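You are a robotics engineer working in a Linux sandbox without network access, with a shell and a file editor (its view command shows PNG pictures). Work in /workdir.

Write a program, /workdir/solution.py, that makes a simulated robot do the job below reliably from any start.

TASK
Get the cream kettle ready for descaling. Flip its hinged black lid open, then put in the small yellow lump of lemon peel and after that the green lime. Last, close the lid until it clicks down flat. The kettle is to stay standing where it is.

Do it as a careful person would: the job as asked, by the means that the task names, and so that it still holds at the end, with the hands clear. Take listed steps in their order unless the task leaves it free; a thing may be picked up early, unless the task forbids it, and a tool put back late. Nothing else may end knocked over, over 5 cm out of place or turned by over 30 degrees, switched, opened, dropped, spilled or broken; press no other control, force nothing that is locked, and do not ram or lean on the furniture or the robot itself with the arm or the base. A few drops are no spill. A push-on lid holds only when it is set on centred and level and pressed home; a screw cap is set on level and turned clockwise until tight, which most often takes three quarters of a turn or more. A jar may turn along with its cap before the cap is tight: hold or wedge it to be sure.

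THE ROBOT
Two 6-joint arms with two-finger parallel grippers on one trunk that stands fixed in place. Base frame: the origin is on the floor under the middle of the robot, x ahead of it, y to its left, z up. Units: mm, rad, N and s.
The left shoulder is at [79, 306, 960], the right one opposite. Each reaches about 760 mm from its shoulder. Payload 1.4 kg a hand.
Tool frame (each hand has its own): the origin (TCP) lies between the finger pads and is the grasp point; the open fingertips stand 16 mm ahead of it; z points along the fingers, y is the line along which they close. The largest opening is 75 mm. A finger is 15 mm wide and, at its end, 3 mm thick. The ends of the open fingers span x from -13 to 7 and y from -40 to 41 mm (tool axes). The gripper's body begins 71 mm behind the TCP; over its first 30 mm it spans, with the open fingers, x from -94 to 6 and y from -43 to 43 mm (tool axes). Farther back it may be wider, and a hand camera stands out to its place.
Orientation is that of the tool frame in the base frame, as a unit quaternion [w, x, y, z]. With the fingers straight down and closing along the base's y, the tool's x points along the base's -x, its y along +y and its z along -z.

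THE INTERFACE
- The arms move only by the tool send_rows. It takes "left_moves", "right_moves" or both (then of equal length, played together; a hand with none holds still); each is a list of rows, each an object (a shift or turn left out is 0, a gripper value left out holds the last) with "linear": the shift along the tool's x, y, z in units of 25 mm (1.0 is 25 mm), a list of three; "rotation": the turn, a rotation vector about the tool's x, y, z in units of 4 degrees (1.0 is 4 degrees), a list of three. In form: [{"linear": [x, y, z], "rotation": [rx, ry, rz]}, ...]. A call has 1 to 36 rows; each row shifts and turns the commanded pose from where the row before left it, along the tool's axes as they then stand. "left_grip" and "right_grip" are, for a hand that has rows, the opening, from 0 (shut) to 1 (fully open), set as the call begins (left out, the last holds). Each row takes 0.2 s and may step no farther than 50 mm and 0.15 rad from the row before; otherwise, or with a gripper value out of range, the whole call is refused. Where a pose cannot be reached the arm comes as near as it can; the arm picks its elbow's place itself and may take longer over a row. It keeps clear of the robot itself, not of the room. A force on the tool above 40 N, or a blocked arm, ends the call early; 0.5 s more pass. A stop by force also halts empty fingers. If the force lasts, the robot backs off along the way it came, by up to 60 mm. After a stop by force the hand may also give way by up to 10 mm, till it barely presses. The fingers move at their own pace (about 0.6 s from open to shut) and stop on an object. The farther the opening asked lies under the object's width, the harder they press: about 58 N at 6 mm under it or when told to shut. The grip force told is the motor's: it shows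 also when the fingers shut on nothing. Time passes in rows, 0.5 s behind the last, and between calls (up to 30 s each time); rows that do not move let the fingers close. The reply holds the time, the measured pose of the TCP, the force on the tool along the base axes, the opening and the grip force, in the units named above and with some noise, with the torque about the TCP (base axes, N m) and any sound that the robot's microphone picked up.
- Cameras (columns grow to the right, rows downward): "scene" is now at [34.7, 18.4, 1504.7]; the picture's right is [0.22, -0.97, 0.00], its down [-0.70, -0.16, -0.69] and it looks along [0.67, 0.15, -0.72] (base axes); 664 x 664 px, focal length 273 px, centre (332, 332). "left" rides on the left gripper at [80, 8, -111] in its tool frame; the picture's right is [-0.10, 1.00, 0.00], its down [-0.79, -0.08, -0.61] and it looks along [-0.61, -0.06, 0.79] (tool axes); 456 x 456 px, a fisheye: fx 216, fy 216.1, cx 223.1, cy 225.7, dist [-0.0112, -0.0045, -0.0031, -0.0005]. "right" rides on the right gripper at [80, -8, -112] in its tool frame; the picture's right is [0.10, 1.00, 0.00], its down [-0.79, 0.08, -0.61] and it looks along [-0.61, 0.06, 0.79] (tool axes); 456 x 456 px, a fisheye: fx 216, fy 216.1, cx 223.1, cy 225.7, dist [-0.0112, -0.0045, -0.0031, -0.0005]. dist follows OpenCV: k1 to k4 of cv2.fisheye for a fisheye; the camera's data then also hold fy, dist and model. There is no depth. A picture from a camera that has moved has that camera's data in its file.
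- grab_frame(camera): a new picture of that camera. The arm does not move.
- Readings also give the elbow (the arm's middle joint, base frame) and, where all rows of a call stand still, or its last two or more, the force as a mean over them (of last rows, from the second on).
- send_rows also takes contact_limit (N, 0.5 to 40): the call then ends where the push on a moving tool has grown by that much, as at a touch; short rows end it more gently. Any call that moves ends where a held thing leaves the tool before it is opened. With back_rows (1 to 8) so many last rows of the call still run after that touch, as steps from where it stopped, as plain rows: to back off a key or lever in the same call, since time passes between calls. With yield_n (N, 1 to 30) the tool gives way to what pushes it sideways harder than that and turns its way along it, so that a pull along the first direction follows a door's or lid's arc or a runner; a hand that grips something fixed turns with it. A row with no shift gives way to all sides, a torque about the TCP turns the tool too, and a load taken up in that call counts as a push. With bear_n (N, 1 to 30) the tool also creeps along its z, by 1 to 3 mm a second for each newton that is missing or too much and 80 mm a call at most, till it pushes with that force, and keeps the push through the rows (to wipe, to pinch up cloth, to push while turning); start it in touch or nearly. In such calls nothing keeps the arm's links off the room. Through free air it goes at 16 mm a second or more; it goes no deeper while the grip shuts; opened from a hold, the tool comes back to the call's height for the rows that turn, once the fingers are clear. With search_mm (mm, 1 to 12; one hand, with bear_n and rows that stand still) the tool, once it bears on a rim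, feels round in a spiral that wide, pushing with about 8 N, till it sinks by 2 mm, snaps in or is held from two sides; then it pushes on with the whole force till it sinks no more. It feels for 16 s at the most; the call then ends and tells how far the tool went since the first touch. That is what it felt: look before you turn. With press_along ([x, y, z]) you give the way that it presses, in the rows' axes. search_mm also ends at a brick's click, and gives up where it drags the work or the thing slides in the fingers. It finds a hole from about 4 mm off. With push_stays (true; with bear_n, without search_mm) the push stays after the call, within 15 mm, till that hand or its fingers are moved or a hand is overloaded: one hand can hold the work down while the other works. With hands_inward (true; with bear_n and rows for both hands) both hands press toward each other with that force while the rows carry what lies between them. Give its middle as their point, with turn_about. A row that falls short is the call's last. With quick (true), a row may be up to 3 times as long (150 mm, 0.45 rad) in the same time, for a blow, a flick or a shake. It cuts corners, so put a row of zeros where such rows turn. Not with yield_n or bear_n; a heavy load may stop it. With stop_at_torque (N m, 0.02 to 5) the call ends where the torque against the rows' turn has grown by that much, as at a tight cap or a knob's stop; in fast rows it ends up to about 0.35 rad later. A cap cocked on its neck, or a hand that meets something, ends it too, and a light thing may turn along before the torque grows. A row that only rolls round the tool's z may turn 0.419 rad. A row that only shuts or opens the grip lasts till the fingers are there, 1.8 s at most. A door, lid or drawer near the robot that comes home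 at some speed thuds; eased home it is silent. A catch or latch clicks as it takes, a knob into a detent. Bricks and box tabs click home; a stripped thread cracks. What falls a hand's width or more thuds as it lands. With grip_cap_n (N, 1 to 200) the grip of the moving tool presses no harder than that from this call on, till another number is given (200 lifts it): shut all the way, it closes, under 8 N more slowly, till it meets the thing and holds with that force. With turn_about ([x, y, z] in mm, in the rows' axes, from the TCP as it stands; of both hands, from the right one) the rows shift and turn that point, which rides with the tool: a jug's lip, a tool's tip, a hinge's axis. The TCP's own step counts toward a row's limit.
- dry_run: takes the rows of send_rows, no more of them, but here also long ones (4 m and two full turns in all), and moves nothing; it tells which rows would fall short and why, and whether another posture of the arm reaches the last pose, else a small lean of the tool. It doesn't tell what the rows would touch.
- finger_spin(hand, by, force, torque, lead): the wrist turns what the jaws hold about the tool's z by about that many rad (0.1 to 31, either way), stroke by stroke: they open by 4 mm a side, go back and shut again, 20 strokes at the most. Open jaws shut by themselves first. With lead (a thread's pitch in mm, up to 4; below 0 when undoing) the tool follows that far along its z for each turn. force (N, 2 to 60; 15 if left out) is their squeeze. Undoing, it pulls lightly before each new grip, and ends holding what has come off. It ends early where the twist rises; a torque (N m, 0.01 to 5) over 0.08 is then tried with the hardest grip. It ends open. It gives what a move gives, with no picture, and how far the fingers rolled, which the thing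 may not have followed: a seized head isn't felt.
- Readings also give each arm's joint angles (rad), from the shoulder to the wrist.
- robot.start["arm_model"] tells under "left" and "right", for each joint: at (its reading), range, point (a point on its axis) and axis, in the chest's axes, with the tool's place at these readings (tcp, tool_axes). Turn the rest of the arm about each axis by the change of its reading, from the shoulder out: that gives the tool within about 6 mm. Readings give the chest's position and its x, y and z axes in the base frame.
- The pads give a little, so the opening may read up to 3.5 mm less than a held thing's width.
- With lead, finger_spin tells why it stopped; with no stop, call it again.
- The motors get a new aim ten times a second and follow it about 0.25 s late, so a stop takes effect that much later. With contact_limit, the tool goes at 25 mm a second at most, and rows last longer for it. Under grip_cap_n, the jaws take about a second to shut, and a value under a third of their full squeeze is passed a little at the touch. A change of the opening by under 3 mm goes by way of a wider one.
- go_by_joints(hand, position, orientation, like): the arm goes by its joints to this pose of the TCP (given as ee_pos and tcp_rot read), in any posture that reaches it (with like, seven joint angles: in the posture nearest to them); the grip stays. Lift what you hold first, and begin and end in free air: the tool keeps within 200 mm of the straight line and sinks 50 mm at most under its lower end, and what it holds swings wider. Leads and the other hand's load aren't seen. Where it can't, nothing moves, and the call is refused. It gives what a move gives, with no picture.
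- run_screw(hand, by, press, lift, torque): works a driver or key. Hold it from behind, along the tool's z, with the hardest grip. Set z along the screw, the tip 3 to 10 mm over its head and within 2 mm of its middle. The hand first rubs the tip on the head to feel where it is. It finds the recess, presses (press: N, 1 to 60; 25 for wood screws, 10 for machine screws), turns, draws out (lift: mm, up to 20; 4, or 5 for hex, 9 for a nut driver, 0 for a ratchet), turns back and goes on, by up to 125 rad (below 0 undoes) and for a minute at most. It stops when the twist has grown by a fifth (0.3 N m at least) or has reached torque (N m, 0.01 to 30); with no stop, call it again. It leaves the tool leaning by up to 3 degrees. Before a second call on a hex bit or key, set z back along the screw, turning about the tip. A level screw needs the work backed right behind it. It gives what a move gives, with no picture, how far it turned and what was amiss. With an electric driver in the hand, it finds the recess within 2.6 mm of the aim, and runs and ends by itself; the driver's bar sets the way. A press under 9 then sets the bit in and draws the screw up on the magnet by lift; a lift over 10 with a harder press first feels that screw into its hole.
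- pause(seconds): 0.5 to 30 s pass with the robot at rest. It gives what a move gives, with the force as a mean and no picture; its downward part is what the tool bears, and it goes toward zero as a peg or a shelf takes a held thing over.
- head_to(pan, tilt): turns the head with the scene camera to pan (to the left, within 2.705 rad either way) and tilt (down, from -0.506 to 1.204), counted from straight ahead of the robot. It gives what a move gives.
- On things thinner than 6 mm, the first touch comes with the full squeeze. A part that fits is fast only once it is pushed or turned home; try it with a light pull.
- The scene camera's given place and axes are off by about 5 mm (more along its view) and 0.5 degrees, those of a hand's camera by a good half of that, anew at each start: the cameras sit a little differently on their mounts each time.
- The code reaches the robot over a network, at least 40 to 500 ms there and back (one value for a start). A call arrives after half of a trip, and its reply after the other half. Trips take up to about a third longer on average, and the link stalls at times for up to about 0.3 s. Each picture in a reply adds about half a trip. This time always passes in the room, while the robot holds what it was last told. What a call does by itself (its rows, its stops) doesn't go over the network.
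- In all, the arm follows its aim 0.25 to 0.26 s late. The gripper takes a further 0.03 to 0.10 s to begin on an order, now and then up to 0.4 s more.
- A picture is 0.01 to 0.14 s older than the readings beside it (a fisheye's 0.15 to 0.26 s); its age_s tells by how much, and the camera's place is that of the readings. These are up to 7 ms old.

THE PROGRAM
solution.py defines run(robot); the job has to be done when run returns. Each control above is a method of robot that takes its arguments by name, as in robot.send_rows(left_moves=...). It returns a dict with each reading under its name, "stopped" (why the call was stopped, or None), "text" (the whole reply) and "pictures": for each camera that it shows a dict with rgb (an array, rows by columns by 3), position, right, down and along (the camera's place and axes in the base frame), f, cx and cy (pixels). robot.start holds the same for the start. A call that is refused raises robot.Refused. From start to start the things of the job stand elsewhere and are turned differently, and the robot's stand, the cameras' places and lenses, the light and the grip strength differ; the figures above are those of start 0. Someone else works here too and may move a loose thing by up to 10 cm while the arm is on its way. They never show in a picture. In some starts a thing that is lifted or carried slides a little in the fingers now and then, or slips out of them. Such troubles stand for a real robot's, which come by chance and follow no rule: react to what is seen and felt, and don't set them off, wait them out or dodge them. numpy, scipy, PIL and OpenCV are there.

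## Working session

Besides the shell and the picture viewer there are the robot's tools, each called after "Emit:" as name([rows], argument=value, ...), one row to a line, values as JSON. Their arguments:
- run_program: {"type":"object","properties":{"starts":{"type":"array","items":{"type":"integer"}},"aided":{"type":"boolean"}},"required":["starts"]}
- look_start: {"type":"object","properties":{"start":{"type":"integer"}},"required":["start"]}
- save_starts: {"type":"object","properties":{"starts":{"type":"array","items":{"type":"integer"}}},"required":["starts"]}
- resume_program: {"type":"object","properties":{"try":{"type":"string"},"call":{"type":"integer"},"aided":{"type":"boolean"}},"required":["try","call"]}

Start 0 reads:
time: 0.0
left_ee_pos: [377.9, 408.9, 884.3]
left_tcp_rot: [-0.002, 0.004, 1.0, 0.002]
left_force: [-0.5, 0.2, -0.6]
left_ft_torque: [-0.01, -0.02, -0.02]
left_grip_width: 74.6
left_grip_force: 0.0
left_joint angles: [-0.288, 0.456, 0.0, 1.646, 1.04, 1.576, -0.297]
left_elbow: [187.5, 341.6, 1198.3]
right_ee_pos: [292.7, -377.6, 884.3]
right_tcp_rot: [0.0, 0.001, 1.0, -0.005]
right_force: [0.1, -0.9, 0.6]
right_ft_torque: [0.01, -0.03, 0.0]
right_grip_width: 75.1
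right_grip_force: 0.0
right_joint angles: [-0.269, 0.129, 0.0, 2.077, 0.932, 1.581, -0.267]
right_elbow: [114.9, -315.1, 1220.0]
chest position: [-0.0, 0.0, 960.0]
chest axes: [[1.0, 0.0, 0.0], [0.0, 1.0, 0.0], [0.0, 0.0, 1.0]]
head pan, tilt: [0.225, 0.806]
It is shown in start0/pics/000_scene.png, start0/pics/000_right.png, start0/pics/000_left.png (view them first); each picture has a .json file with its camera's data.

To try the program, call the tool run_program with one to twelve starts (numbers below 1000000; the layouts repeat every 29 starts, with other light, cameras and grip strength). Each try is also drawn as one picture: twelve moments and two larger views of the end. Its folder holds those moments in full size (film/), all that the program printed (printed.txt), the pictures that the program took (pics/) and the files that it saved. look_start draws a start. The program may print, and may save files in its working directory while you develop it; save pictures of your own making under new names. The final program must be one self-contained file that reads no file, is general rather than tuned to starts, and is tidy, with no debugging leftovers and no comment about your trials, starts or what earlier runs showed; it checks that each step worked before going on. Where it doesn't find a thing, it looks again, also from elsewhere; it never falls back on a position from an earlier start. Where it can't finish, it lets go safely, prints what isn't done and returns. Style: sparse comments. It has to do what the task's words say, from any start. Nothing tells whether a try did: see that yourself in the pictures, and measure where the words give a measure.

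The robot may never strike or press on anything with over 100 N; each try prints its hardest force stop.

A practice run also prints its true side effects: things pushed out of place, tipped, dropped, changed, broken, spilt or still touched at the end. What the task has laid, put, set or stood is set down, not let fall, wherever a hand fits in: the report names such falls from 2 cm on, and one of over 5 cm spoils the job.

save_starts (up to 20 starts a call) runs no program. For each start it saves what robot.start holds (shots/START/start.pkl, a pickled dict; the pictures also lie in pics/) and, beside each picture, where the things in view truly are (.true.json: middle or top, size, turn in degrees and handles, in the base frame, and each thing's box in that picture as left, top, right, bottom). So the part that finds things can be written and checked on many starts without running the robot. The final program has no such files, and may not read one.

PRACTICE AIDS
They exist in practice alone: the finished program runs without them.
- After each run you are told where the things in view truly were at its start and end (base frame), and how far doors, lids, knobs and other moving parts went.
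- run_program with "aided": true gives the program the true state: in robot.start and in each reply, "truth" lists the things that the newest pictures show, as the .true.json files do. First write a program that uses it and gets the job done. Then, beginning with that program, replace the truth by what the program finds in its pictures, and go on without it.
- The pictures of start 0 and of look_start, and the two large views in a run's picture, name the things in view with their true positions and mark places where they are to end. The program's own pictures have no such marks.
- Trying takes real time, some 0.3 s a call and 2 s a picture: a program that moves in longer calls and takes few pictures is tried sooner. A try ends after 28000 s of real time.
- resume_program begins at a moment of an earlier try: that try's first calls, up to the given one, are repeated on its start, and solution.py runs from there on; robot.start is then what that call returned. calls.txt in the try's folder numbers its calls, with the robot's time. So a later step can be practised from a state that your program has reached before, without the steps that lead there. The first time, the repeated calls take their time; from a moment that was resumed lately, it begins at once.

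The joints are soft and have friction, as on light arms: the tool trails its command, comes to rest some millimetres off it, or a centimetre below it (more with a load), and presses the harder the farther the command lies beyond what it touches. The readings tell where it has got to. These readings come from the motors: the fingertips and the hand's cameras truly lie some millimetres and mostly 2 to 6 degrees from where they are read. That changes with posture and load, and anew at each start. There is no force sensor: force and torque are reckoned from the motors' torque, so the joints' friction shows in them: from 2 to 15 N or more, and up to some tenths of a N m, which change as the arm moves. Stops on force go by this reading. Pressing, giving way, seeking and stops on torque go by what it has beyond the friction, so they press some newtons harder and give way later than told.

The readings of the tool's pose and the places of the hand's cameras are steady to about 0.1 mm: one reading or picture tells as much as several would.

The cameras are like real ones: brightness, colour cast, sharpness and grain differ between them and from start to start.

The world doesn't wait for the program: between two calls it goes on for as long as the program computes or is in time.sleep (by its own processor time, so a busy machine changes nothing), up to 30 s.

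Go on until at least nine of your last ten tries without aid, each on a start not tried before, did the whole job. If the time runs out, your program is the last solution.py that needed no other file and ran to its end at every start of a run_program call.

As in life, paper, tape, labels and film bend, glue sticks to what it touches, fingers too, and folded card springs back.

```bash
cd /workdir; ls -laR . | head -50; cat start0/pics/*.json; nproc; free -g; python3 -c "import sys, cv2, numpy, scipy; print(sys.version, cv2.__version__, numpy.__version__, scipy.__version__)"; pip list 2>/dev/null
```

```text
.:
total 16
drwxr-xr-x  4 agent agent 4096 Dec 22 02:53 .
drwxr-xr-x 22 root  root  4096 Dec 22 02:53 ..
drwxr-xr-x  2 agent agent 4096 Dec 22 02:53 pics
drwxr-xr-x  3 agent agent 4096 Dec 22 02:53 start0

./pics:
total 8
drwxr-xr-x 2 agent agent 4096 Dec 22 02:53 .
drwxr-xr-x 4 agent agent 4096 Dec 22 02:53 ..

./start0:
total 12
drwxr-xr-x 3 agent agent 4096 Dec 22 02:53 .
drwxr-xr-x 4 agent agent 4096 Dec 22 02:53 ..
drwxr-xr-x 2 agent agent 4096 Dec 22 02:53 pics

./start0/pics:
total 1104
drwxr-xr-x 2 agent agent   4096 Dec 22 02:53 .
drwxr-xr-x 3 agent agent   4096 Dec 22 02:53 ..
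-rw-r--r-- 1 agent agent    274 Jan  1  1970 000_left.json
-rw-r--r-- 1 agent agent 266422 Jan  1  1970 000_left.png
-rw-r--r-- 1 agent agent    275 Jan  1  1970 000_right.json
-rw-r--r-- 1 agent agent 240303 Jan  1  1970 000_right.png
-rw-r--r-- 1 agent agent    193 Jan  1  1970 000_scene.json
-rw-r--r-- 1 agent agent 597867 Jan  1  1970 000_scene.png
{"position": [298.6, 416.6, 996.6], "right": [0.1068, 0.9943, 0.0041], "down": [0.7883, -0.0872, 0.6091], "along": [0.606, -0.0618, -0.7931], "f": 216.0, "cx": 223.1, "cy": 225.7, "fy": 216.1, "dist": [-0.0112, -0.0045, -0.0031, -0.0005], "model": "fisheye", "age_s": 0.184}{"position": [212.6, -384.2, 996.2], "right": [-0.0955, 0.9954, -0.0111], "down": [0.7874, 0.0824, 0.6109], "along": [0.609, 0.0497, -0.7916], "f": 216.0, "cx": 223.1, "cy": 225.7, "fy": 216.1, "dist": [-0.0112, -0.0045, -0.0031, -0.0005], "model": "fisheye", "age_s": 0.233}{"position": [34.7, 18.4, 1504.7], "right": [0.2228, -0.9749, 0.0], "down": [-0.7038, -0.1608, -0.692], "along": [0.6746, 0.1541, -0.7219], "f": 272.6, "cx": 332.0, "cy": 332.0, "age_s": 0.083}2
               total        used        free      shared  buff/cache   available
Mem:               3           0           3           0           0           3
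Swap:              0           0           0
3.13.15 (main, Aug  5 2026, 12:25:43) [GCC 15.3.0] 4.12.0 2.3.5 1.16.1
```

View /workdir/start0/pics/000_scene.png

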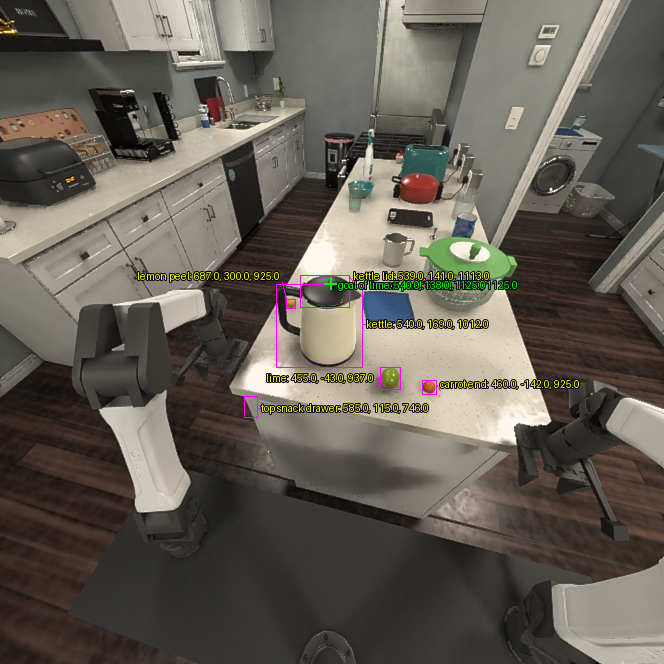

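View /workdir/start0/pics/000_right.png

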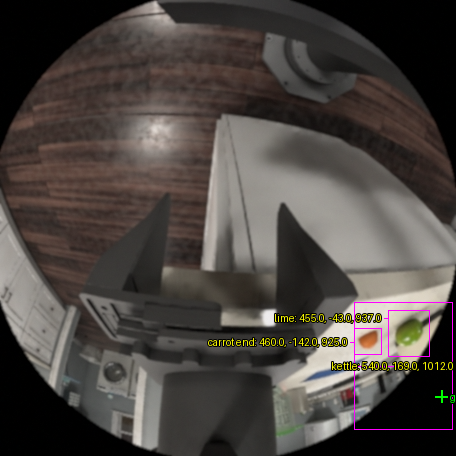

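View /workdir/start0/pics/000_left.png

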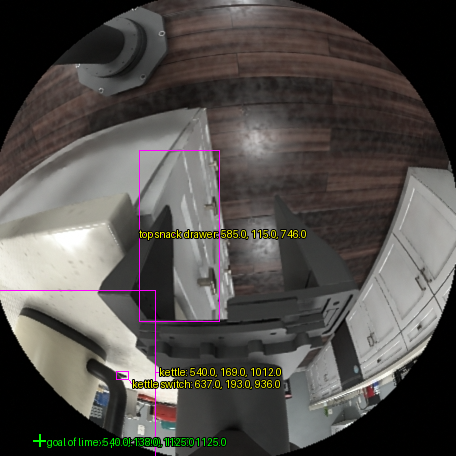

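Emit:
save_starts(starts=[0,1,2,3,4,5,6,7,8,9,10,11,12,13,14,15,16,17,18,19])

```text
shots/0: start.pkl, pics/000_scene.true.json, pics/000_right.true.json, pics/000_left.true.json
shots/1: start.pkl, pics/000_scene.true.json, pics/000_right.true.json, pics/000_left.true.json
shots/2: start.pkl, pics/000_scene.true.json, pics/000_right.true.json, pics/000_left.true.json
shots/3: start.pkl, pics/000_scene.true.json, pics/000_right.true.json, pics/000_left.true.json
shots/4: start.pkl, pics/000_scene.true.json, pics/000_right.true.json, pics/000_left.true.json
shots/5: start.pkl, pics/000_scene.true.json, pics/000_right.true.json, pics/000_left.true.json
shots/6: start.pkl, pics/000_scene.true.json, pics/000_right.true.json, pics/000_left.true.json
shots/7: start.pkl, pics/000_scene.true.json, pics/000_right.true.json, pics/000_left.true.json
shots/8: start.pkl, pics/000_scene.true.json, pics/000_right.true.json, pics/000_left.true.json
shots/9: start.pkl, pics/000_scene.true.json, pics/000_right.true.json, pics/000_left.true.json
shots/10: start.pkl, pics/000_scene.true.json, pics/000_right.true.json, pics/000_left.true.json
shots/11: start.pkl, pics/000_scene.true.json, pics/000_right.true.json, pics/000_left.true.json
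shots/12: start.pkl, pics/000_scene.true.json, pics/000_right.true.json, pics/000_left.true.json
shots/13: start.pkl, pics/000_scene.true.json, pics/000_right.true.json, pics/000_left.true.json
shots/14: start.pkl, pics/000_scene.true.json, pics/000_right.true.json, pics/000_left.true.json
shots/15: start.pkl, pics/000_scene.true.json, pics/000_right.true.json, pics/000_left.true.json
shots/16: start.pkl, pics/000_scene.true.json, pics/000_right.true.json, pics/000_left.true.json
shots/17: start.pkl, pics/000_scene.true.json, pics/000_right.true.json, pics/000_left.true.json
shots/18: start.pkl, pics/000_scene.true.json, pics/000_right.true.json, pics/000_left.true.json
shots/19: start.pkl, pics/000_scene.true.json, pics/000_right.true.json, pics/000_left.true.json
```

```bash
cd /workdir; ls -R shots/0; cat shots/0/pics/000_scene.true.json; echo; cat shots/0/pics/000_left.true.json; echo; python3 -c "
import pickle
s=pickle.load(open('shots/0/start.pkl','rb'))
for k,v in s.items():
    if k=='pictures':
        for c,p in v.items(): print(c,{a:(b if a!='rgb' else b.shape) for a,b in p.items()})
    else: print(k,':',v)
"
```

```text
shots/0:
pics
start.pkl

shots/0/pics:
000_left.json
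000_left.png
000_left.true.json
000_right.json
000_right.png
000_right.true.json
000_scene.json
000_scene.png
000_scene.true.json
{"time_s": 0.0, "things": [{"name": "kettle lid", "centre": [539.0, 141.0, 1113.0], "handles": [[540.0, 125.0, 1136.0]], "moves": "turns", "axis": [-1.0, 0.0, 0.0], "pivot": [540.0, 200.0, 1113.0], "now": -0.0, "shut_open": [0.0, 82.0], "box": [300, 275, 349, 307]}, {"name": "lemon peel", "centre": [687.0, 300.0, 925.0], "size": [32.0, 32.0, 22.0], "yaw": -94.0, "tilt": 0, "foot_top_z": [914.0, 936.0], "box": [286, 299, 295, 308]}, {"name": "kettle", "centre": [540.0, 169.0, 1012.0], "size": [219.0, 156.0, 196.0], "yaw": 90.0, "tilt": 0, "foot_top_z": [914.0, 1110.0], "handles": [[540.0, 263.0, 1027.0]], "box": [276, 284, 362, 367]}, {"name": "lime", "centre": [455.0, -43.0, 937.0], "size": [59.0, 48.0, 46.0], "yaw": 169.0, "tilt": 0, "foot_top_z": [914.0, 960.0], "box": [380, 367, 400, 389]}, {"name": "carrot end", "centre": [460.0, -142.0, 925.0], "size": [32.0, 32.0, 22.0], "yaw": 0.0, "tilt": 0, "foot_top_z": [914.0, 936.0], "box": [422, 380, 436, 394]}, {"name": "kettle switch", "centre": [637.0, 193.0, 936.0], "handles": [[641.0, 196.0, 940.0]], "moves": "turns", "axis": [-0.5, 0.87, 0.0], "pivot": [603.0, 174.0, 936.0], "now": -0.0, "shut_open": [0.0, 14.0]}, {"name": "top snack drawer", "centre": [585.0, 115.0, 746.0], "handles": [[585.0, 368.0, 773.0]], "moves": "slides", "axis": [0.0, 1.0, 0.0], "now": 0.0, "shut_open": [0.0, 475.0], "box": [244, 396, 257, 417]}]}
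{"time_s": 0.0, "things": [{"name": "kettle lid", "centre": [539.0, 141.0, 1113.0], "handles": [[540.0, 125.0, 1136.0]], "moves": "turns", "axis": [-1.0, 0.0, 0.0], "pivot": [540.0, 200.0, 1113.0], "now": -0.0, "shut_open": [0.0, 82.0]}, {"name": "lemon peel", "centre": [687.0, 300.0, 925.0], "size": [32.0, 32.0, 22.0], "yaw": -94.0, "tilt": 0, "foot_top_z": [914.0, 936.0]}, {"name": "kettle", "centre": [540.0, 169.0, 1012.0], "size": [219.0, 156.0, 196.0], "yaw": 90.0, "tilt": 0, "foot_top_z": [914.0, 1110.0], "handles": [[540.0, 263.0, 1027.0]], "box": [-9, 290, 155, 457]}, {"name": "lime", "centre": [455.0, -43.0, 937.0], "size": [59.0, 48.0, 46.0], "yaw": 169.0, "tilt": 0, "foot_top_z": [914.0, 960.0]}, {"name": "carrot end", "centre": [460.0, -142.0, 925.0], "size": [32.0, 32.0, 22.0], "yaw": 0.0, "tilt": 0, "foot_top_z": [914.0, 936.0]}, {"name": "kettle switch", "centre": [637.0, 193.0, 936.0], "handles": [[641.0, 196.0, 940.0]], "moves": "turns", "axis": [-0.5, 0.87, 0.0], "pivot": [603.0, 174.0, 936.0], "now": -0.0, "shut_open": [0.0, 14.0], "box": [116, 371, 128, 379]}, {"name": "top snack drawer", "centre": [585.0, 115.0, 746.0], "handles": [[585.0, 368.0, 773.0]], "moves": "slides", "axis": [0.0, 1.0, 0.0], "now": 0.0, "shut_open": [0.0, 475.0], "box": [139, 150, 219, 321]}]}
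stopped : None
text : time: 0.0
left_ee_pos: [377.9, 408.9, 884.3]
left_tcp_rot: [-0.002, 0.004, 1.0, 0.002]
left_force: [-0.5, 0.2, -0.6]
left_ft_torque: [-0.01, -0.02, -0.02]
left_grip_width: 74.6
left_grip_force: 0.0
left_joint angles: [-0.288, 0.456, 0.0, 1.646, 1.04, 1.576, -0.297]
left_elbow: [187.5, 341.6, 1198.3]
right_ee_pos: [292.7, -377.6, 884.3]
right_tcp_rot: [0.0, 0.001, 1.0, -0.005]
right_force: [0.1, -0.9, 0.6]
right_ft_torque: [0.01, -0.03, 0.0]
right_grip_width: 75.1
right_grip_force: 0.0
right_joint angles: [-0.269, 0.129, 0.0, 2.077, 0.932, 1.581, -0.267]
right_elbow: [114.9, -315.1, 1220.0]
chest position: [-0.0, 0.0, 960.0]
chest axes: [[1.0, 0.0, 0.0], [0.0, 1.0, 0.0], [0.0, 0.0, 1.0]]
head pan, tilt: [0.225, 0.806]
time : 0.0
left_ee_pos : [377.9, 408.9, 884.3]
left_tcp_rot : [-0.002, 0.004, 1.0, 0.002]
left_force : [-0.5, 0.2, -0.6]
left_ft_torque : [-0.01, -0.02, -0.02]
left_grip_width : 74.6
left_grip_force : 0.0
left_joint angles : [-0.288, 0.456, 0.0, 1.646, 1.04, 1.576, -0.297]
left_elbow : [187.5, 341.6, 1198.3]
right_ee_pos : [292.7, -377.6, 884.3]
right_tcp_rot : [0.0, 0.001, 1.0, -0.005]
right_force : [0.1, -0.9, 0.6]
right_ft_torque : [0.01, -0.03, 0.0]
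right_grip_width : 75.1
right_grip_force : 0.0
right_joint angles : [-0.269, 0.129, 0.0, 2.077, 0.932, 1.581, -0.267]
right_elbow : [114.9, -315.1, 1220.0]
chest position : [-0.0, 0.0, 960.0]
chest axes : [[1.0, 0.0, 0.0], [0.0, 1.0, 0.0], [0.0, 0.0, 1.0]]
head pan, tilt : [0.225, 0.806]
scene {'position': array([  34.7,   18.4, 1504.7]), 'right': array([ 0.2228, -0.9749,  0.    ]), 'down': array([-0.7038, -0.1608, -0.692 ]), 'along': array([ 0.6746,  0.1541, -0.7219]), 'f': 272.6, 'cx': 332.0, 'cy': 332.0, 'age_s': 0.083, 'rgb': (664, 664, 3)}
right {'position': array([ 212.6, -384.2,  996.2]), 'right': array([-0.0955,  0.9954, -0.0111]), 'down': array([0.7874, 0.0824, 0.6109]), 'along': array([ 0.609 ,  0.0497, -0.7916]), 'f': 216.0, 'cx': 223.1, 'cy': 225.7, 'fy': 216.1, 'dist': array([-0.0112, -0.0045, -0.0031, -0.0005]), 'model': 'fisheye', 'age_s': 0.233, 'rgb': (456, 456, 3)}
left {'position': array([298.6, 416.6, 996.6]), 'right': array([0.1068, 0.9943, 0.0041]), 'down': array([ 0.7883, -0.0872,  0.6091]), 'along': array([ 0.606 , -0.0618, -0.7931]), 'f': 216.0, 'cx': 223.1, 'cy': 225.7, 'fy': 216.1, 'dist': array([-0.0112, -0.0045, -0.0031, -0.0005]), 'model': 'fisheye', 'age_s': 0.184, 'rgb': (456, 456, 3)}
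arm_model : {'left': {'at': [-0.28833, 0.45623, 0.0, 1.64585, 1.04074, 1.57673, -0.29671], 'range': [[-2.58309, 3.01942], [-1.53589, 2.05949], [0.0, 0.0], [0.03491, 3.05433], [-1.53589, 1.53589], [0.03491, 3.10669], [-2.05949, 2.05949]], 'point': [[60.0, 300.0, -40.9], [79.2, 305.7, 0.0], [79.2, 305.7, 0.0], [190.7, 338.7, 237.0], [422.3, 407.5, 164.6], [460.1, 418.7, 90.5], [422.1, 407.7, 55.3]], 'axis': [[0.0, 0.0, -1.0], [-0.2844, 0.9587, 0.0], [0.0, 0.0, 0.0], [-0.2844, 0.9587, 0.0], [-0.2844, 0.9587, 0.0], [0.9587, 0.2844, -0.0012], [0.0029, -0.0054, 1.0]], 'slides': [False, False, False, False, False, False, False], 'tcp': [377.8, 408.7, -75.6], 'tool_axes': [[-1.0, 0.0083, 0.0029], [0.0083, 1.0, 0.0053], [-0.0029, 0.0054, -1.0]]}, 'right': {'at': [-0.26843, 0.12846, 0.0, 2.07781, 0.93253, 1.58074, -0.26756], 'range': [[-2.58309, 3.01942], [-1.53589, 2.05949], [0.0, 0.0], [0.03491, 3.05433], [-1.53589, 1.53589], [0.03491, 3.10669], [-2.05949, 2.05949]], 'point': [[60.0, -300.0, -40.9], [79.3, -305.3, 0.0], [79.3, -305.3, 0.0], [111.9, -314.2, 261.8], [336.3, -376.0, 164.7], [374.6, -386.6, 90.8], [336.5, -376.4, 55.4]], 'axis': [[0.0, 0.0, 1.0], [0.2652, 0.9642, 0.0], [0.0, 0.0, 0.0], [0.2652, 0.9642, 0.0], [0.2652, 0.9642, 0.0], [-0.9642, 0.2652, -0.0028], [0.0001, -0.0104, -0.9999]], 'slides': [False, False, False, False, False, False, False], 'tcp': [292.6, -377.8, -75.6], 'tool_axes': [[-1.0, 0.0009, -0.0001], [0.0009, 0.9999, -0.0104], [0.0001, -0.0104, -0.9999]]}}
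```

Emit:
save_starts(starts=[20,21,22,23,24,25,26,27,28])

```text
shots/20: start.pkl, pics/000_scene.true.json, pics/000_right.true.json, pics/000_left.true.json
shots/21: start.pkl, pics/000_scene.true.json, pics/000_right.true.json, pics/000_left.true.json
shots/22: start.pkl, pics/000_scene.true.json, pics/000_right.true.json, pics/000_left.true.json
shots/23: start.pkl, pics/000_scene.true.json, pics/000_right.true.json, pics/000_left.true.json
shots/24: start.pkl, pics/000_scene.true.json, pics/000_right.true.json, pics/000_left.true.json
shots/25: start.pkl, pics/000_scene.true.json, pics/000_right.true.json, pics/000_left.true.json
shots/26: start.pkl, pics/000_scene.true.json, pics/000_right.true.json, pics/000_left.true.json
shots/27: start.pkl, pics/000_scene.true.json, pics/000_right.true.json, pics/000_left.true.json
shots/28: start.pkl, pics/000_scene.true.json, pics/000_right.true.json, pics/000_left.true.json
```

```bash
cd /workdir; mkdir -p dev; cat > dev/summ.py <<'E'
import json,pickle,numpy as np
for i in range(29):
    t={}
    for c in ['scene','left','right']:
        for x in json.load(open(f'shots/{i}/pics/000_{c}.true.json'))['things']:
            if x['name'] not in t: t[x['name']]=x
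    s=pickle.load(open(f'shots/{i}/start.pkl','rb'))
    k=t['kettle'];l=t['kettle lid']
    print(i,'K',k['centre'],k['size'],k['yaw'],'lid',l['centre'],l['handles'],l['pivot'],l['axis'],l['shut_open'])
    print('    ',[(n,t[n]['centre'],t[n].get('size'),t[n].get('yaw'),'box' in t[n]) for n in t if n not in('kettle','kettle lid')])
    print('    ',s['left_ee_pos'],s['right_ee_pos'],s['head pan, tilt'],s['chest position'],s['pictures']['scene']['position'],s['pictures']['scene']['f'],s['pictures']['scene']['rgb'].shape)
E
python3 dev/summ.py
```

```text
0 K [540.0, 169.0, 1012.0] [219.0, 156.0, 196.0] 90.0 lid [539.0, 141.0, 1113.0] [[540.0, 125.0, 1136.0]] [540.0, 200.0, 1113.0] [-1.0, 0.0, 0.0] [0.0, 82.0]
     [('lemon peel', [687.0, 300.0, 925.0], [32.0, 32.0, 22.0], -94.0, True), ('lime', [455.0, -43.0, 937.0], [59.0, 48.0, 46.0], 169.0, True), ('carrot end', [460.0, -142.0, 925.0], [32.0, 32.0, 22.0], 0.0, True), ('kettle switch', [637.0, 193.0, 936.0], None, None, False), ('top snack drawer', [585.0, 115.0, 746.0], None, None, True)]
     [377.9, 408.9, 884.3] [292.7, -377.6, 884.3] [0.225, 0.806] [-0.0, 0.0, 960.0] [  34.7   18.4 1504.7] 272.6 (664, 664, 3)
1 K [557.0, -55.0, 1012.0] [219.0, 156.0, 196.0] 81.0 lid [552.0, -83.0, 1113.0] [[550.0, -99.0, 1136.0]] [561.0, -25.0, 1113.0] [-0.99, 0.15, 0.0] [0.0, 82.0]
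     [('lemon peel', [583.0, 133.0, 925.0], [32.0, 32.0, 22.0], 171.0, True), ('lime', [660.0, -266.0, 937.0], [59.0, 48.0, 46.0], -73.0, True), ('carrot end', [409.0, -320.0, 925.0], [32.0, 32.0, 22.0], 0.0, True), ('top snack drawer', [585.0, 115.0, 746.0], None, None, True)]
     [300.0, 246.2, 885.2] [292.5, -377.7, 884.3] [0.101, 0.794] [-0.2, -0.1, 960.0] [  37.     8.4 1505.7] 267.5 (664, 664, 3)
2 K [540.0, 165.0, 1012.0] [219.0, 156.0, 196.0] 90.0 lid [539.0, 137.0, 1113.0] [[540.0, 121.0, 1136.0]] [540.0, 196.0, 1113.0] [-1.0, 0.0, 0.0] [0.0, 82.0]
     [('lemon peel', [661.0, 289.0, 925.0], [32.0, 32.0, 22.0], -175.0, True), ('lime', [528.0, -16.0, 937.0], [59.0, 48.0, 46.0], -157.0, True), ('carrot end', [460.0, -146.0, 925.0], [32.0, 32.0, 22.0], 0.0, True), ('top snack drawer', [585.0, 115.0, 746.0], None, None, True)]
     [295.8, 245.6, 891.4] [293.7, -378.3, 884.5] [0.225, 0.88] [0.1, 0.1, 960.0] [  30.9   17.6 1498.9] 289.9 (664, 664, 3)
3 K [412.0, -89.0, 1012.0] [219.0, 156.0, 196.0] -94.0 lid [414.0, -61.0, 1113.0] [[415.0, -45.0, 1136.0]] [410.0, -119.0, 1113.0] [1.0, -0.07, 0.0] [0.0, 82.0]
     [('lemon peel', [510.0, 208.0, 925.0], [32.0, 32.0, 22.0], 170.0, True), ('lime', [646.0, -239.0, 937.0], [59.0, 48.0, 46.0], -38.0, True), ('carrot end', [460.0, -362.0, 925.0], [32.0, 32.0, 22.0], 0.0, True), ('kettle switch', [314.0, -107.0, 936.0], None, None, True), ('top snack drawer', [585.0, 115.0, 746.0], None, None, True)]
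     [378.5, 408.8, 886.7] [292.6, -378.1, 884.6] [-0.129, 1.035] [-0.0, 0.1, 959.9] [  22.7   -8.9 1487.4] 269.0 (664, 664, 3)
4 K [529.0, 5.0, 1012.0] [219.0, 156.0, 196.0] 5.0 lid [501.0, 3.0, 1113.0] [[485.0, 1.0, 1136.0]] [559.0, 7.0, 1113.0] [-0.08, 1.0, 0.0] [0.0, 82.0]
     [('lemon peel', [530.0, 138.0, 925.0], [32.0, 32.0, 22.0], 88.0, True), ('lime', [609.0, -224.0, 937.0], [59.0, 48.0, 46.0], -155.0, True), ('carrot end', [460.0, -231.0, 925.0], [32.0, 32.0, 22.0], 0.0, True), ('top snack drawer', [585.0, 65.0, 746.0], None, None, True), ('kettle switch', [561.0, -90.0, 936.0], None, None, True)]
     [298.5, 246.4, 887.4] [290.2, -376.4, 884.4] [-0.161, 0.712] [-0.0, -0.1, 960.1] [  40.   -13.9 1512.8] 324.6 (664, 664, 3)
5 K [488.0, -120.0, 1012.0] [219.0, 156.0, 196.0] -4.0 lid [460.0, -118.0, 1113.0] [[444.0, -117.0, 1136.0]] [518.0, -123.0, 1113.0] [0.07, 1.0, 0.0] [0.0, 82.0]
     [('lemon peel', [579.0, 57.0, 925.0], [32.0, 32.0, 22.0], 164.0, True), ('lime', [553.0, -383.0, 937.0], [59.0, 48.0, 46.0], -6.0, True), ('carrot end', [350.0, -370.0, 925.0], [32.0, 32.0, 22.0], 0.0, True), ('kettle switch', [505.0, -218.0, 936.0], None, None, True), ('top snack drawer', [535.0, 65.0, 746.0], None, None, True)]
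     [306.0, 300.7, 1033.1] [236.9, -462.4, 1034.4] [-0.168, 0.859] [-0.0, 0.0, 960.0] [  32.9  -13.4 1500.6] 262.1 (664, 664, 3)
6 K [466.0, 77.0, 1012.0] [219.0, 156.0, 196.0] 57.0 lid [450.0, 54.0, 1113.0] [[442.0, 40.0, 1136.0]] [482.0, 103.0, 1113.0] [-0.84, 0.54, 0.0] [0.0, 82.0]
     [('lemon peel', [567.0, 307.0, 925.0], [32.0, 32.0, 22.0], 130.0, True), ('lime', [680.0, -194.0, 937.0], [59.0, 48.0, 46.0], 97.0, True), ('carrot end', [460.0, -215.0, 925.0], [32.0, 32.0, 22.0], 0.0, True), ('top snack drawer', [585.0, 165.0, 746.0], None, None, True), ('kettle switch', [560.0, 45.0, 936.0], None, None, False)]
     [292.6, 377.9, 884.2] [289.7, -374.6, 884.2] [0.019, 0.862] [-0.2, 0.0, 960.1] [3.3900e+01 1.4000e+00 1.5002e+03] 342.7 (664, 664, 3)
7 K [558.0, -66.0, 1012.0] [219.0, 156.0, 196.0] -136.0 lid [579.0, -47.0, 1113.0] [[590.0, -35.0, 1136.0]] [537.0, -87.0, 1113.0] [0.7, -0.72, 0.0] [0.0, 82.0]
     [('lemon peel', [677.0, 252.0, 925.0], [32.0, 32.0, 22.0], -126.0, True), ('lime', [678.0, -276.0, 937.0], [59.0, 48.0, 46.0], 124.0, True), ('carrot end', [560.0, -264.0, 925.0], [32.0, 32.0, 22.0], 0.0, True), ('kettle switch', [474.0, -14.0, 936.0], None, None, True), ('top snack drawer', [685.0, 115.0, 746.0], None, None, True)]
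     [397.5, 301.5, 886.5] [397.1, -299.9, 885.3] [-0.11, 0.78] [-0.0, -0.1, 960.1] [  37.5   -9.3 1506.9] 317.7 (664, 664, 3)
8 K [596.0, 41.0, 1012.0] [219.0, 156.0, 196.0] -150.0 lid [620.0, 55.0, 1113.0] [[634.0, 63.0, 1136.0]] [570.0, 27.0, 1113.0] [0.49, -0.87, 0.0] [0.0, 82.0]
     [('lemon peel', [546.0, 286.0, 925.0], [32.0, 32.0, 22.0], -80.0, True), ('lime', [689.0, -277.0, 937.0], [59.0, 48.0, 46.0], -72.0, True), ('carrot end', [560.0, -242.0, 925.0], [32.0, 32.0, 22.0], 0.0, True), ('kettle switch', [527.0, 114.0, 936.0], None, None, True), ('top snack drawer', [685.0, 115.0, 746.0], None, None, True)]
     [397.1, 297.4, 888.7] [398.5, -300.5, 886.9] [-0.016, 0.773] [0.2, 0.0, 959.9] [ 3.8400e+01 -1.3000e+00  1.5075e+03] 335.9 (664, 664, 3)
9 K [433.0, 123.0, 1012.0] [219.0, 156.0, 196.0] 117.0 lid [445.0, 98.0, 1113.0] [[453.0, 84.0, 1136.0]] [419.0, 150.0, 1113.0] [-0.89, -0.46, 0.0] [0.0, 82.0]
     [('lemon peel', [549.0, 301.0, 925.0], [32.0, 32.0, 22.0], 74.0, True), ('lime', [554.0, -195.0, 937.0], [59.0, 48.0, 46.0], -93.0, True), ('kettle switch', [507.0, 189.0, 936.0], None, None, True), ('carrot end', [351.0, -270.0, 925.0], [32.0, 32.0, 22.0], 0.0, True), ('top snack drawer', [535.0, 165.0, 746.0], None, None, True)]
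     [306.8, 297.8, 1032.7] [236.7, -462.9, 1034.7] [0.129, 0.749] [0.0, 0.1, 960.0] [  38.8   11.  1509.6] 288.1 (664, 664, 3)
10 K [552.0, -35.0, 1012.0] [219.0, 156.0, 196.0] 167.0 lid [580.0, -42.0, 1113.0] [[596.0, -45.0, 1136.0]] [523.0, -28.0, 1113.0] [-0.23, -0.97, 0.0] [0.0, 82.0]
     [('lemon peel', [610.0, 156.0, 925.0], [32.0, 32.0, 22.0], -36.0, True), ('lime', [756.0, -221.0, 937.0], [59.0, 48.0, 46.0], 82.0, True), ('kettle switch', [552.0, 65.0, 936.0], None, None, True), ('top snack drawer', [685.0, 115.0, 746.0], None, None, True)]
     [397.0, 301.5, 886.3] [397.0, -297.5, 885.0] [-0.068, 0.634] [-0.1, 0.1, 960.1] [  44.    -6.1 1519.8] 303.1 (664, 664, 3)
11 K [595.0, 77.0, 1012.0] [219.0, 156.0, 196.0] 154.0 lid [620.0, 64.0, 1113.0] [[635.0, 57.0, 1136.0]] [568.0, 90.0, 1113.0] [-0.43, -0.9, 0.0] [0.0, 82.0]
     [('lemon peel', [573.0, 249.0, 925.0], [32.0, 32.0, 22.0], -82.0, True), ('lime', [650.0, -202.0, 937.0], [59.0, 48.0, 46.0], 26.0, True), ('carrot end', [560.0, -191.0, 925.0], [32.0, 32.0, 22.0], 0.0, True), ('kettle switch', [615.0, 174.0, 936.0], None, None, True), ('top snack drawer', [685.0, 115.0, 746.0], None, None, True)]
     [397.4, 296.9, 886.7] [397.6, -298.7, 885.6] [-0.054, 0.668] [-0.0, -0.0, 959.8] [  42.8   -4.8 1516.7] 298.3 (664, 664, 3)
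12 K [515.0, -70.0, 1012.0] [219.0, 156.0, 196.0] -79.0 lid [510.0, -42.0, 1113.0] [[507.0, -26.0, 1136.0]] [521.0, -99.0, 1113.0] [0.98, 0.19, 0.0] [0.0, 82.0]
     [('lemon peel', [460.0, 103.0, 925.0], [32.0, 32.0, 22.0], -162.0, True), ('lime', [558.0, -239.0, 937.0], [59.0, 48.0, 46.0], -100.0, True), ('carrot end', [377.0, -380.0, 925.0], [32.0, 32.0, 22.0], -1.0, False), ('kettle switch', [425.0, -112.0, 936.0], None, None, True), ('top snack drawer', [585.0, 65.0, 746.0], None, None, True)]
     [378.6, 409.2, 885.9] [293.0, -377.2, 885.7] [-0.133, 0.822] [0.0, -0.0, 960.0] [  35.3  -10.9 1503.6] 268.1 (664, 664, 3)
13 K [518.0, 44.0, 1012.0] [219.0, 156.0, 196.0] -170.0 lid [546.0, 49.0, 1113.0] [[562.0, 52.0, 1136.0]] [488.0, 39.0, 1113.0] [0.18, -0.98, 0.0] [0.0, 82.0]
     [('lemon peel', [589.0, 190.0, 925.0], [32.0, 32.0, 22.0], 68.0, True), ('lime', [446.0, -148.0, 937.0], [59.0, 48.0, 46.0], 11.0, True), ('carrot end', [406.0, -270.0, 925.0], [32.0, 32.0, 22.0], 0.0, True), ('kettle switch', [477.0, 135.0, 936.0], None, None, True), ('top snack drawer', [585.0, 165.0, 746.0], None, None, True)]
     [292.8, 377.9, 884.7] [293.3, -378.4, 884.5] [-0.099, 0.679] [-0.1, 0.2, 959.9] [  42.1   -8.8 1515.7] 314.8 (664, 664, 3)
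14 K [435.0, 51.0, 1012.0] [219.0, 156.0, 196.0] -86.0 lid [434.0, 79.0, 1113.0] [[432.0, 95.0, 1136.0]] [437.0, 21.0, 1113.0] [1.0, 0.07, 0.0] [0.0, 82.0]
     [('lemon peel', [378.0, 228.0, 925.0], [32.0, 32.0, 22.0], -115.0, True), ('lime', [530.0, -216.0, 937.0], [59.0, 48.0, 46.0], -164.0, True), ('kettle switch', [341.0, 20.0, 936.0], None, None, True), ('carrot end', [410.0, -209.0, 925.0], [32.0, 32.0, 22.0], 0.0, True), ('top snack drawer', [535.0, 115.0, 746.0], None, None, True)]
     [306.4, 302.5, 1033.1] [238.0, -464.6, 1034.7] [-0.117, 0.829] [0.0, 0.1, 959.9] [  35.    -9.5 1502.9] 267.3 (664, 664, 3)
15 K [595.0, -92.0, 1012.0] [219.0, 156.0, 196.0] -149.0 lid [619.0, -78.0, 1113.0] [[633.0, -69.0, 1136.0]] [569.0, -108.0, 1113.0] [0.52, -0.86, 0.0] [0.0, 82.0]
     [('lemon peel', [629.0, 256.0, 925.0], [32.0, 32.0, 22.0], 170.0, True), ('lime', [754.0, -339.0, 937.0], [59.0, 48.0, 46.0], -71.0, True), ('carrot end', [610.0, -328.0, 925.0], [32.0, 32.0, 22.0], 0.0, True), ('kettle switch', [525.0, -22.0, 936.0], None, None, True), ('top snack drawer', [735.0, 65.0, 746.0], None, None, True)]
     [398.9, 299.6, 884.9] [395.3, -299.6, 884.4] [-0.101, 0.681] [-0.2, 0.1, 960.0] [  42.    -8.9 1515.5] 344.0 (664, 664, 3)
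16 K [492.0, -18.0, 1012.0] [219.0, 156.0, 196.0] -7.0 lid [464.0, -14.0, 1113.0] [[448.0, -13.0, 1136.0]] [522.0, -21.0, 1113.0] [0.12, 0.99, 0.0] [0.0, 82.0]
     [('lemon peel', [485.0, 130.0, 925.0], [32.0, 32.0, 22.0], -94.0, True), ('lime', [569.0, -155.0, 937.0], [59.0, 48.0, 46.0], 156.0, True), ('carrot end', [510.0, -269.0, 925.0], [32.0, 32.0, 22.0], 0.0, True), ('kettle switch', [505.0, -116.0, 936.0], None, None, True), ('top snack drawer', [635.0, 65.0, 746.0], None, None, True)]
     [308.5, 302.0, 884.8] [307.6, -301.7, 884.4] [0.134, 0.864] [0.1, -0.1, 959.9] [  33.    10.6 1500.1] 265.4 (664, 664, 3)
17 K [478.0, -143.0, 1012.0] [219.0, 156.0, 196.0] 161.0 lid [505.0, -152.0, 1113.0] [[520.0, -157.0, 1136.0]] [450.0, -133.0, 1113.0] [-0.32, -0.95, 0.0] [0.0, 82.0]
     [('lemon peel', [583.0, 158.0, 925.0], [32.0, 32.0, 22.0], -145.0, True), ('lime', [503.0, -325.0, 937.0], [59.0, 48.0, 46.0], 129.0, True), ('carrot end', [410.0, -404.0, 925.0], [32.0, 32.0, 22.0], 0.0, True), ('kettle switch', [487.0, -44.0, 936.0], None, None, True), ('top snack drawer', [535.0, 115.0, 746.0], None, None, True)]
     [305.6, 300.0, 1033.4] [236.2, -462.8, 1034.7] [-0.218, 0.714] [0.0, -0.1, 959.8] [  39.   -18.8 1512.7] 295.1 (664, 664, 3)
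18 K [575.0, 153.0, 1012.0] [219.0, 156.0, 196.0] -150.0 lid [599.0, 167.0, 1113.0] [[613.0, 175.0, 1136.0]] [549.0, 138.0, 1113.0] [0.5, -0.87, 0.0] [0.0, 82.0]
     [('lemon peel', [786.0, 255.0, 925.0], [32.0, 32.0, 22.0], 80.0, False), ('lime', [786.0, -132.0, 937.0], [59.0, 48.0, 46.0], -48.0, True), ('kettle switch', [506.0, 225.0, 936.0], None, None, True), ('carrot end', [560.0, -156.0, 925.0], [32.0, 32.0, 22.0], 0.0, True), ('top snack drawer', [685.0, 215.0, 746.0], None, None, True)]
     [397.5, 303.0, 886.0] [398.1, -300.8, 885.1] [0.204, 0.744] [0.0, 0.1, 960.1] [  38.    17.4 1510. ] 319.7 (664, 664, 3)
19 K [479.0, 5.0, 1012.0] [219.0, 156.0, 196.0] 163.0 lid [506.0, -4.0, 1113.0] [[521.0, -8.0, 1136.0]] [450.0, 14.0, 1113.0] [-0.29, -0.96, 0.0] [0.0, 82.0]
     [('lemon peel', [427.0, 230.0, 925.0], [32.0, 32.0, 22.0], -110.0, True), ('lime', [612.0, -195.0, 937.0], [59.0, 48.0, 46.0], -105.0, True), ('carrot end', [460.0, -248.0, 925.0], [32.0, 32.0, 22.0], 0.0, True), ('kettle switch', [484.0, 105.0, 936.0], None, None, True), ('top snack drawer', [585.0, 115.0, 746.0], None, None, True)]
     [380.1, 408.9, 886.3] [293.0, -378.7, 884.5] [0.065, 0.895] [-0.0, 0.1, 960.1] [  31.9    4.9 1497.7] 323.9 (664, 664, 3)
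20 K [478.0, 15.0, 1012.0] [219.0, 156.0, 196.0] 114.0 lid [489.0, -11.0, 1113.0] [[496.0, -26.0, 1136.0]] [466.0, 42.0, 1113.0] [-0.91, -0.41, 0.0] [0.0, 82.0]
     [('lemon peel', [476.0, 255.0, 925.0], [32.0, 32.0, 22.0], -53.0, True), ('lime', [659.0, -301.0, 937.0], [59.0, 48.0, 46.0], -112.0, True), ('carrot end', [460.0, -279.0, 925.0], [32.0, 32.0, 22.0], 0.0, True), ('kettle switch', [556.0, 76.0, 936.0], None, None, True), ('top snack drawer', [585.0, 65.0, 746.0], None, None, True)]
     [301.6, 248.0, 886.8] [289.7, -376.3, 884.3] [-0.012, 0.775] [0.3, -0.1, 960.0] [ 3.8300e+01 -1.1000e+00  1.5074e+03] 275.9 (664, 664, 3)
21 K [469.0, 39.0, 1012.0] [219.0, 156.0, 196.0] -26.0 lid [444.0, 52.0, 1113.0] [[429.0, 59.0, 1136.0]] [496.0, 26.0, 1113.0] [0.44, 0.9, 0.0] [0.0, 82.0]
     [('lemon peel', [654.0, 176.0, 925.0], [32.0, 32.0, 22.0], 146.0, True), ('lime', [657.0, -236.0, 937.0], [59.0, 48.0, 46.0], -27.0, True), ('carrot end', [460.0, -201.0, 925.0], [32.0, 32.0, 22.0], 0.0, True), ('kettle switch', [449.0, -58.0, 936.0], None, None, True), ('top snack drawer', [585.0, 115.0, 746.0], None, None, True)]
     [380.1, 409.3, 886.6] [293.8, -374.9, 884.2] [0.112, 0.798] [0.0, 0.1, 959.9] [  36.7    9.3 1505.5] 279.6 (664, 664, 3)
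22 K [627.0, -81.0, 1012.0] [219.0, 156.0, 196.0] -2.0 lid [599.0, -80.0, 1113.0] [[583.0, -80.0, 1136.0]] [657.0, -82.0, 1113.0] [0.03, 1.0, 0.0] [0.0, 82.0]
     [('lemon peel', [598.0, 137.0, 925.0], [32.0, 32.0, 22.0], -141.0, True), ('lime', [724.0, -229.0, 937.0], [59.0, 48.0, 46.0], 11.0, True), ('carrot end', [610.0, -375.0, 925.0], [32.0, 32.0, 22.0], 0.0, False), ('kettle switch', [648.0, -178.0, 936.0], None, None, True), ('top snack drawer', [735.0, -35.0, 746.0], None, None, True)]
     [397.8, 299.6, 884.9] [399.7, -300.2, 884.1] [0.01, 0.733] [0.0, -0.1, 960.1] [4.0300e+01 1.0000e+00 1.5109e+03] 263.9 (664, 664, 3)
23 K [573.0, 47.0, 1012.0] [219.0, 156.0, 196.0] -88.0 lid [573.0, 75.0, 1113.0] [[572.0, 91.0, 1136.0]] [574.0, 17.0, 1113.0] [1.0, 0.03, 0.0] [0.0, 82.0]
     [('lemon peel', [610.0, 190.0, 925.0], [32.0, 32.0, 22.0], -178.0, True), ('lime', [754.0, -273.0, 937.0], [59.0, 48.0, 46.0], -36.0, True), ('carrot end', [558.0, -270.0, 925.0], [32.0, 32.0, 22.0], 0.0, True), ('kettle switch', [477.0, 20.0, 936.0], None, None, True), ('top snack drawer', [735.0, 165.0, 746.0], None, None, True)]
     [397.1, 302.7, 885.3] [396.9, -299.5, 884.7] [-0.061, 0.7] [0.0, 0.0, 960.1] [  41.5   -5.3 1513.8] 319.0 (664, 664, 3)
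24 K [499.0, -12.0, 1012.0] [219.0, 156.0, 196.0] 3.0 lid [471.0, -13.0, 1113.0] [[455.0, -15.0, 1136.0]] [529.0, -11.0, 1113.0] [-0.05, 1.0, 0.0] [0.0, 82.0]
     [('lemon peel', [682.0, 334.0, 925.0], [32.0, 32.0, 22.0], 2.0, True), ('lime', [607.0, -150.0, 937.0], [59.0, 48.0, 46.0], 170.0, True), ('carrot end', [460.0, -201.0, 925.0], [32.0, 32.0, 22.0], 0.0, True), ('kettle switch', [529.0, -107.0, 936.0], None, None, True), ('top snack drawer', [585.0, 315.0, 746.0], None, None, False)]
     [292.5, 378.1, 885.2] [397.7, -302.8, 884.4] [-0.038, 0.731] [-0.0, 0.0, 960.1] [  40.2   -3.4 1511.1] 282.5 (664, 664, 3)
25 K [474.0, -34.0, 1012.0] [219.0, 156.0, 196.0] 126.0 lid [490.0, -58.0, 1113.0] [[499.0, -70.0, 1136.0]] [456.0, -10.0, 1113.0] [-0.81, -0.58, 0.0] [0.0, 82.0]
     [('lemon peel', [691.0, 54.0, 925.0], [32.0, 32.0, 22.0], -11.0, True), ('lime', [538.0, -390.0, 937.0], [59.0, 48.0, 46.0], -143.0, True), ('carrot end', [460.0, -420.0, 925.0], [32.0, 32.0, 22.0], 0.0, True), ('kettle switch', [538.0, 41.0, 936.0], None, None, True), ('top snack drawer', [585.0, 65.0, 746.0], None, None, True)]
     [377.3, 408.7, 885.2] [292.9, -376.4, 884.4] [-0.08, 0.923] [-0.0, -0.1, 959.9] [  30.1   -6.2 1495.5] 251.4 (664, 664, 3)
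26 K [445.0, 53.0, 1012.0] [219.0, 156.0, 196.0] -89.0 lid [445.0, 81.0, 1113.0] [[444.0, 97.0, 1136.0]] [445.0, 23.0, 1113.0] [1.0, 0.02, 0.0] [0.0, 82.0]
     [('lemon peel', [657.0, 282.0, 925.0], [32.0, 32.0, 22.0], -78.0, True), ('lime', [642.0, -206.0, 937.0], [59.0, 48.0, 46.0], 160.0, True), ('carrot end', [460.0, -197.0, 925.0], [32.0, 32.0, 22.0], 0.0, True), ('top snack drawer', [585.0, 115.0, 746.0], None, None, True), ('kettle switch', [349.0, 27.0, 936.0], None, None, True)]
     [378.2, 408.0, 885.1] [293.5, -377.0, 884.1] [-0.054, 0.707] [0.2, -0.1, 960.2] [  41.2   -4.7 1513.2] 270.6 (664, 664, 3)
27 K [571.0, 37.0, 1012.0] [219.0, 156.0, 196.0] 55.0 lid [555.0, 14.0, 1113.0] [[545.0, 1.0, 1136.0]] [589.0, 61.0, 1113.0] [-0.81, 0.58, 0.0] [0.0, 82.0]
     [('lemon peel', [728.0, 173.0, 925.0], [32.0, 32.0, 22.0], 120.0, True), ('lime', [566.0, -240.0, 937.0], [59.0, 48.0, 46.0], 174.0, True), ('carrot end', [412.0, -168.0, 925.0], [32.0, 32.0, 22.0], -45.0, True), ('kettle switch', [664.0, 0.0, 936.0], None, None, False), ('salad spinner', [728.0, -432.0, 991.0], [240.0, 255.0, 155.0], 135.0, True)]
     [398.5, 301.3, 884.3] [293.9, -378.9, 884.6] [0.068, 0.744] [-0.1, -0.1, 959.9] [  39.5    5.9 1510. ] 255.5 (664, 664, 3)
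28 K [566.0, -20.0, 1012.0] [219.0, 156.0, 196.0] 86.0 lid [564.0, -48.0, 1113.0] [[563.0, -64.0, 1136.0]] [568.0, 10.0, 1113.0] [-1.0, 0.07, 0.0] [0.0, 82.0]
     [('lemon peel', [576.0, 241.0, 925.0], [32.0, 32.0, 22.0], -131.0, True), ('lime', [695.0, -249.0, 937.0], [59.0, 48.0, 46.0], -128.0, True), ('carrot end', [560.0, -290.0, 925.0], [32.0, 32.0, 22.0], 0.0, True), ('top snack drawer', [685.0, 215.0, 746.0], None, None, True), ('kettle switch', [664.0, -2.0, 936.0], None, None, False)]
     [400.4, 303.3, 889.5] [397.0, -298.4, 884.9] [0.099, 0.707] [0.1, -0.1, 960.1] [  41.     8.7 1513.3] 344.6 (664, 664, 3)
```

```bash
cd /workdir; cat > dev/mont.py <<'E'
import pickle,numpy as np,cv2,json
for g,rng in enumerate([range(0,12),range(12,24),range(24,29)]):
    tiles=[]
    for i in rng:
        s=pickle.load(open(f'shots/{i}/start.pkl','rb'))
        im=s['pictures']['scene']['rgb'][180:500,170:490]
        im=cv2.resize(im,(480,480),interpolation=cv2.INTER_CUBIC)[:,:,::-1].copy()
        cv2.putText(im,str(i),(5,25),0,0.9,(0,255,255),2)
        tiles.append(im)
    while len(tiles)%4: tiles.append(np.zeros_like(tiles[0]))
    cv2.imwrite(f'dev/m{g}.png',np.vstack([np.hstack(tiles[j:j+4]) for j in range(0,len(tiles),4)]))
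E
python3 dev/mont.py
```

```text
(no output)
```

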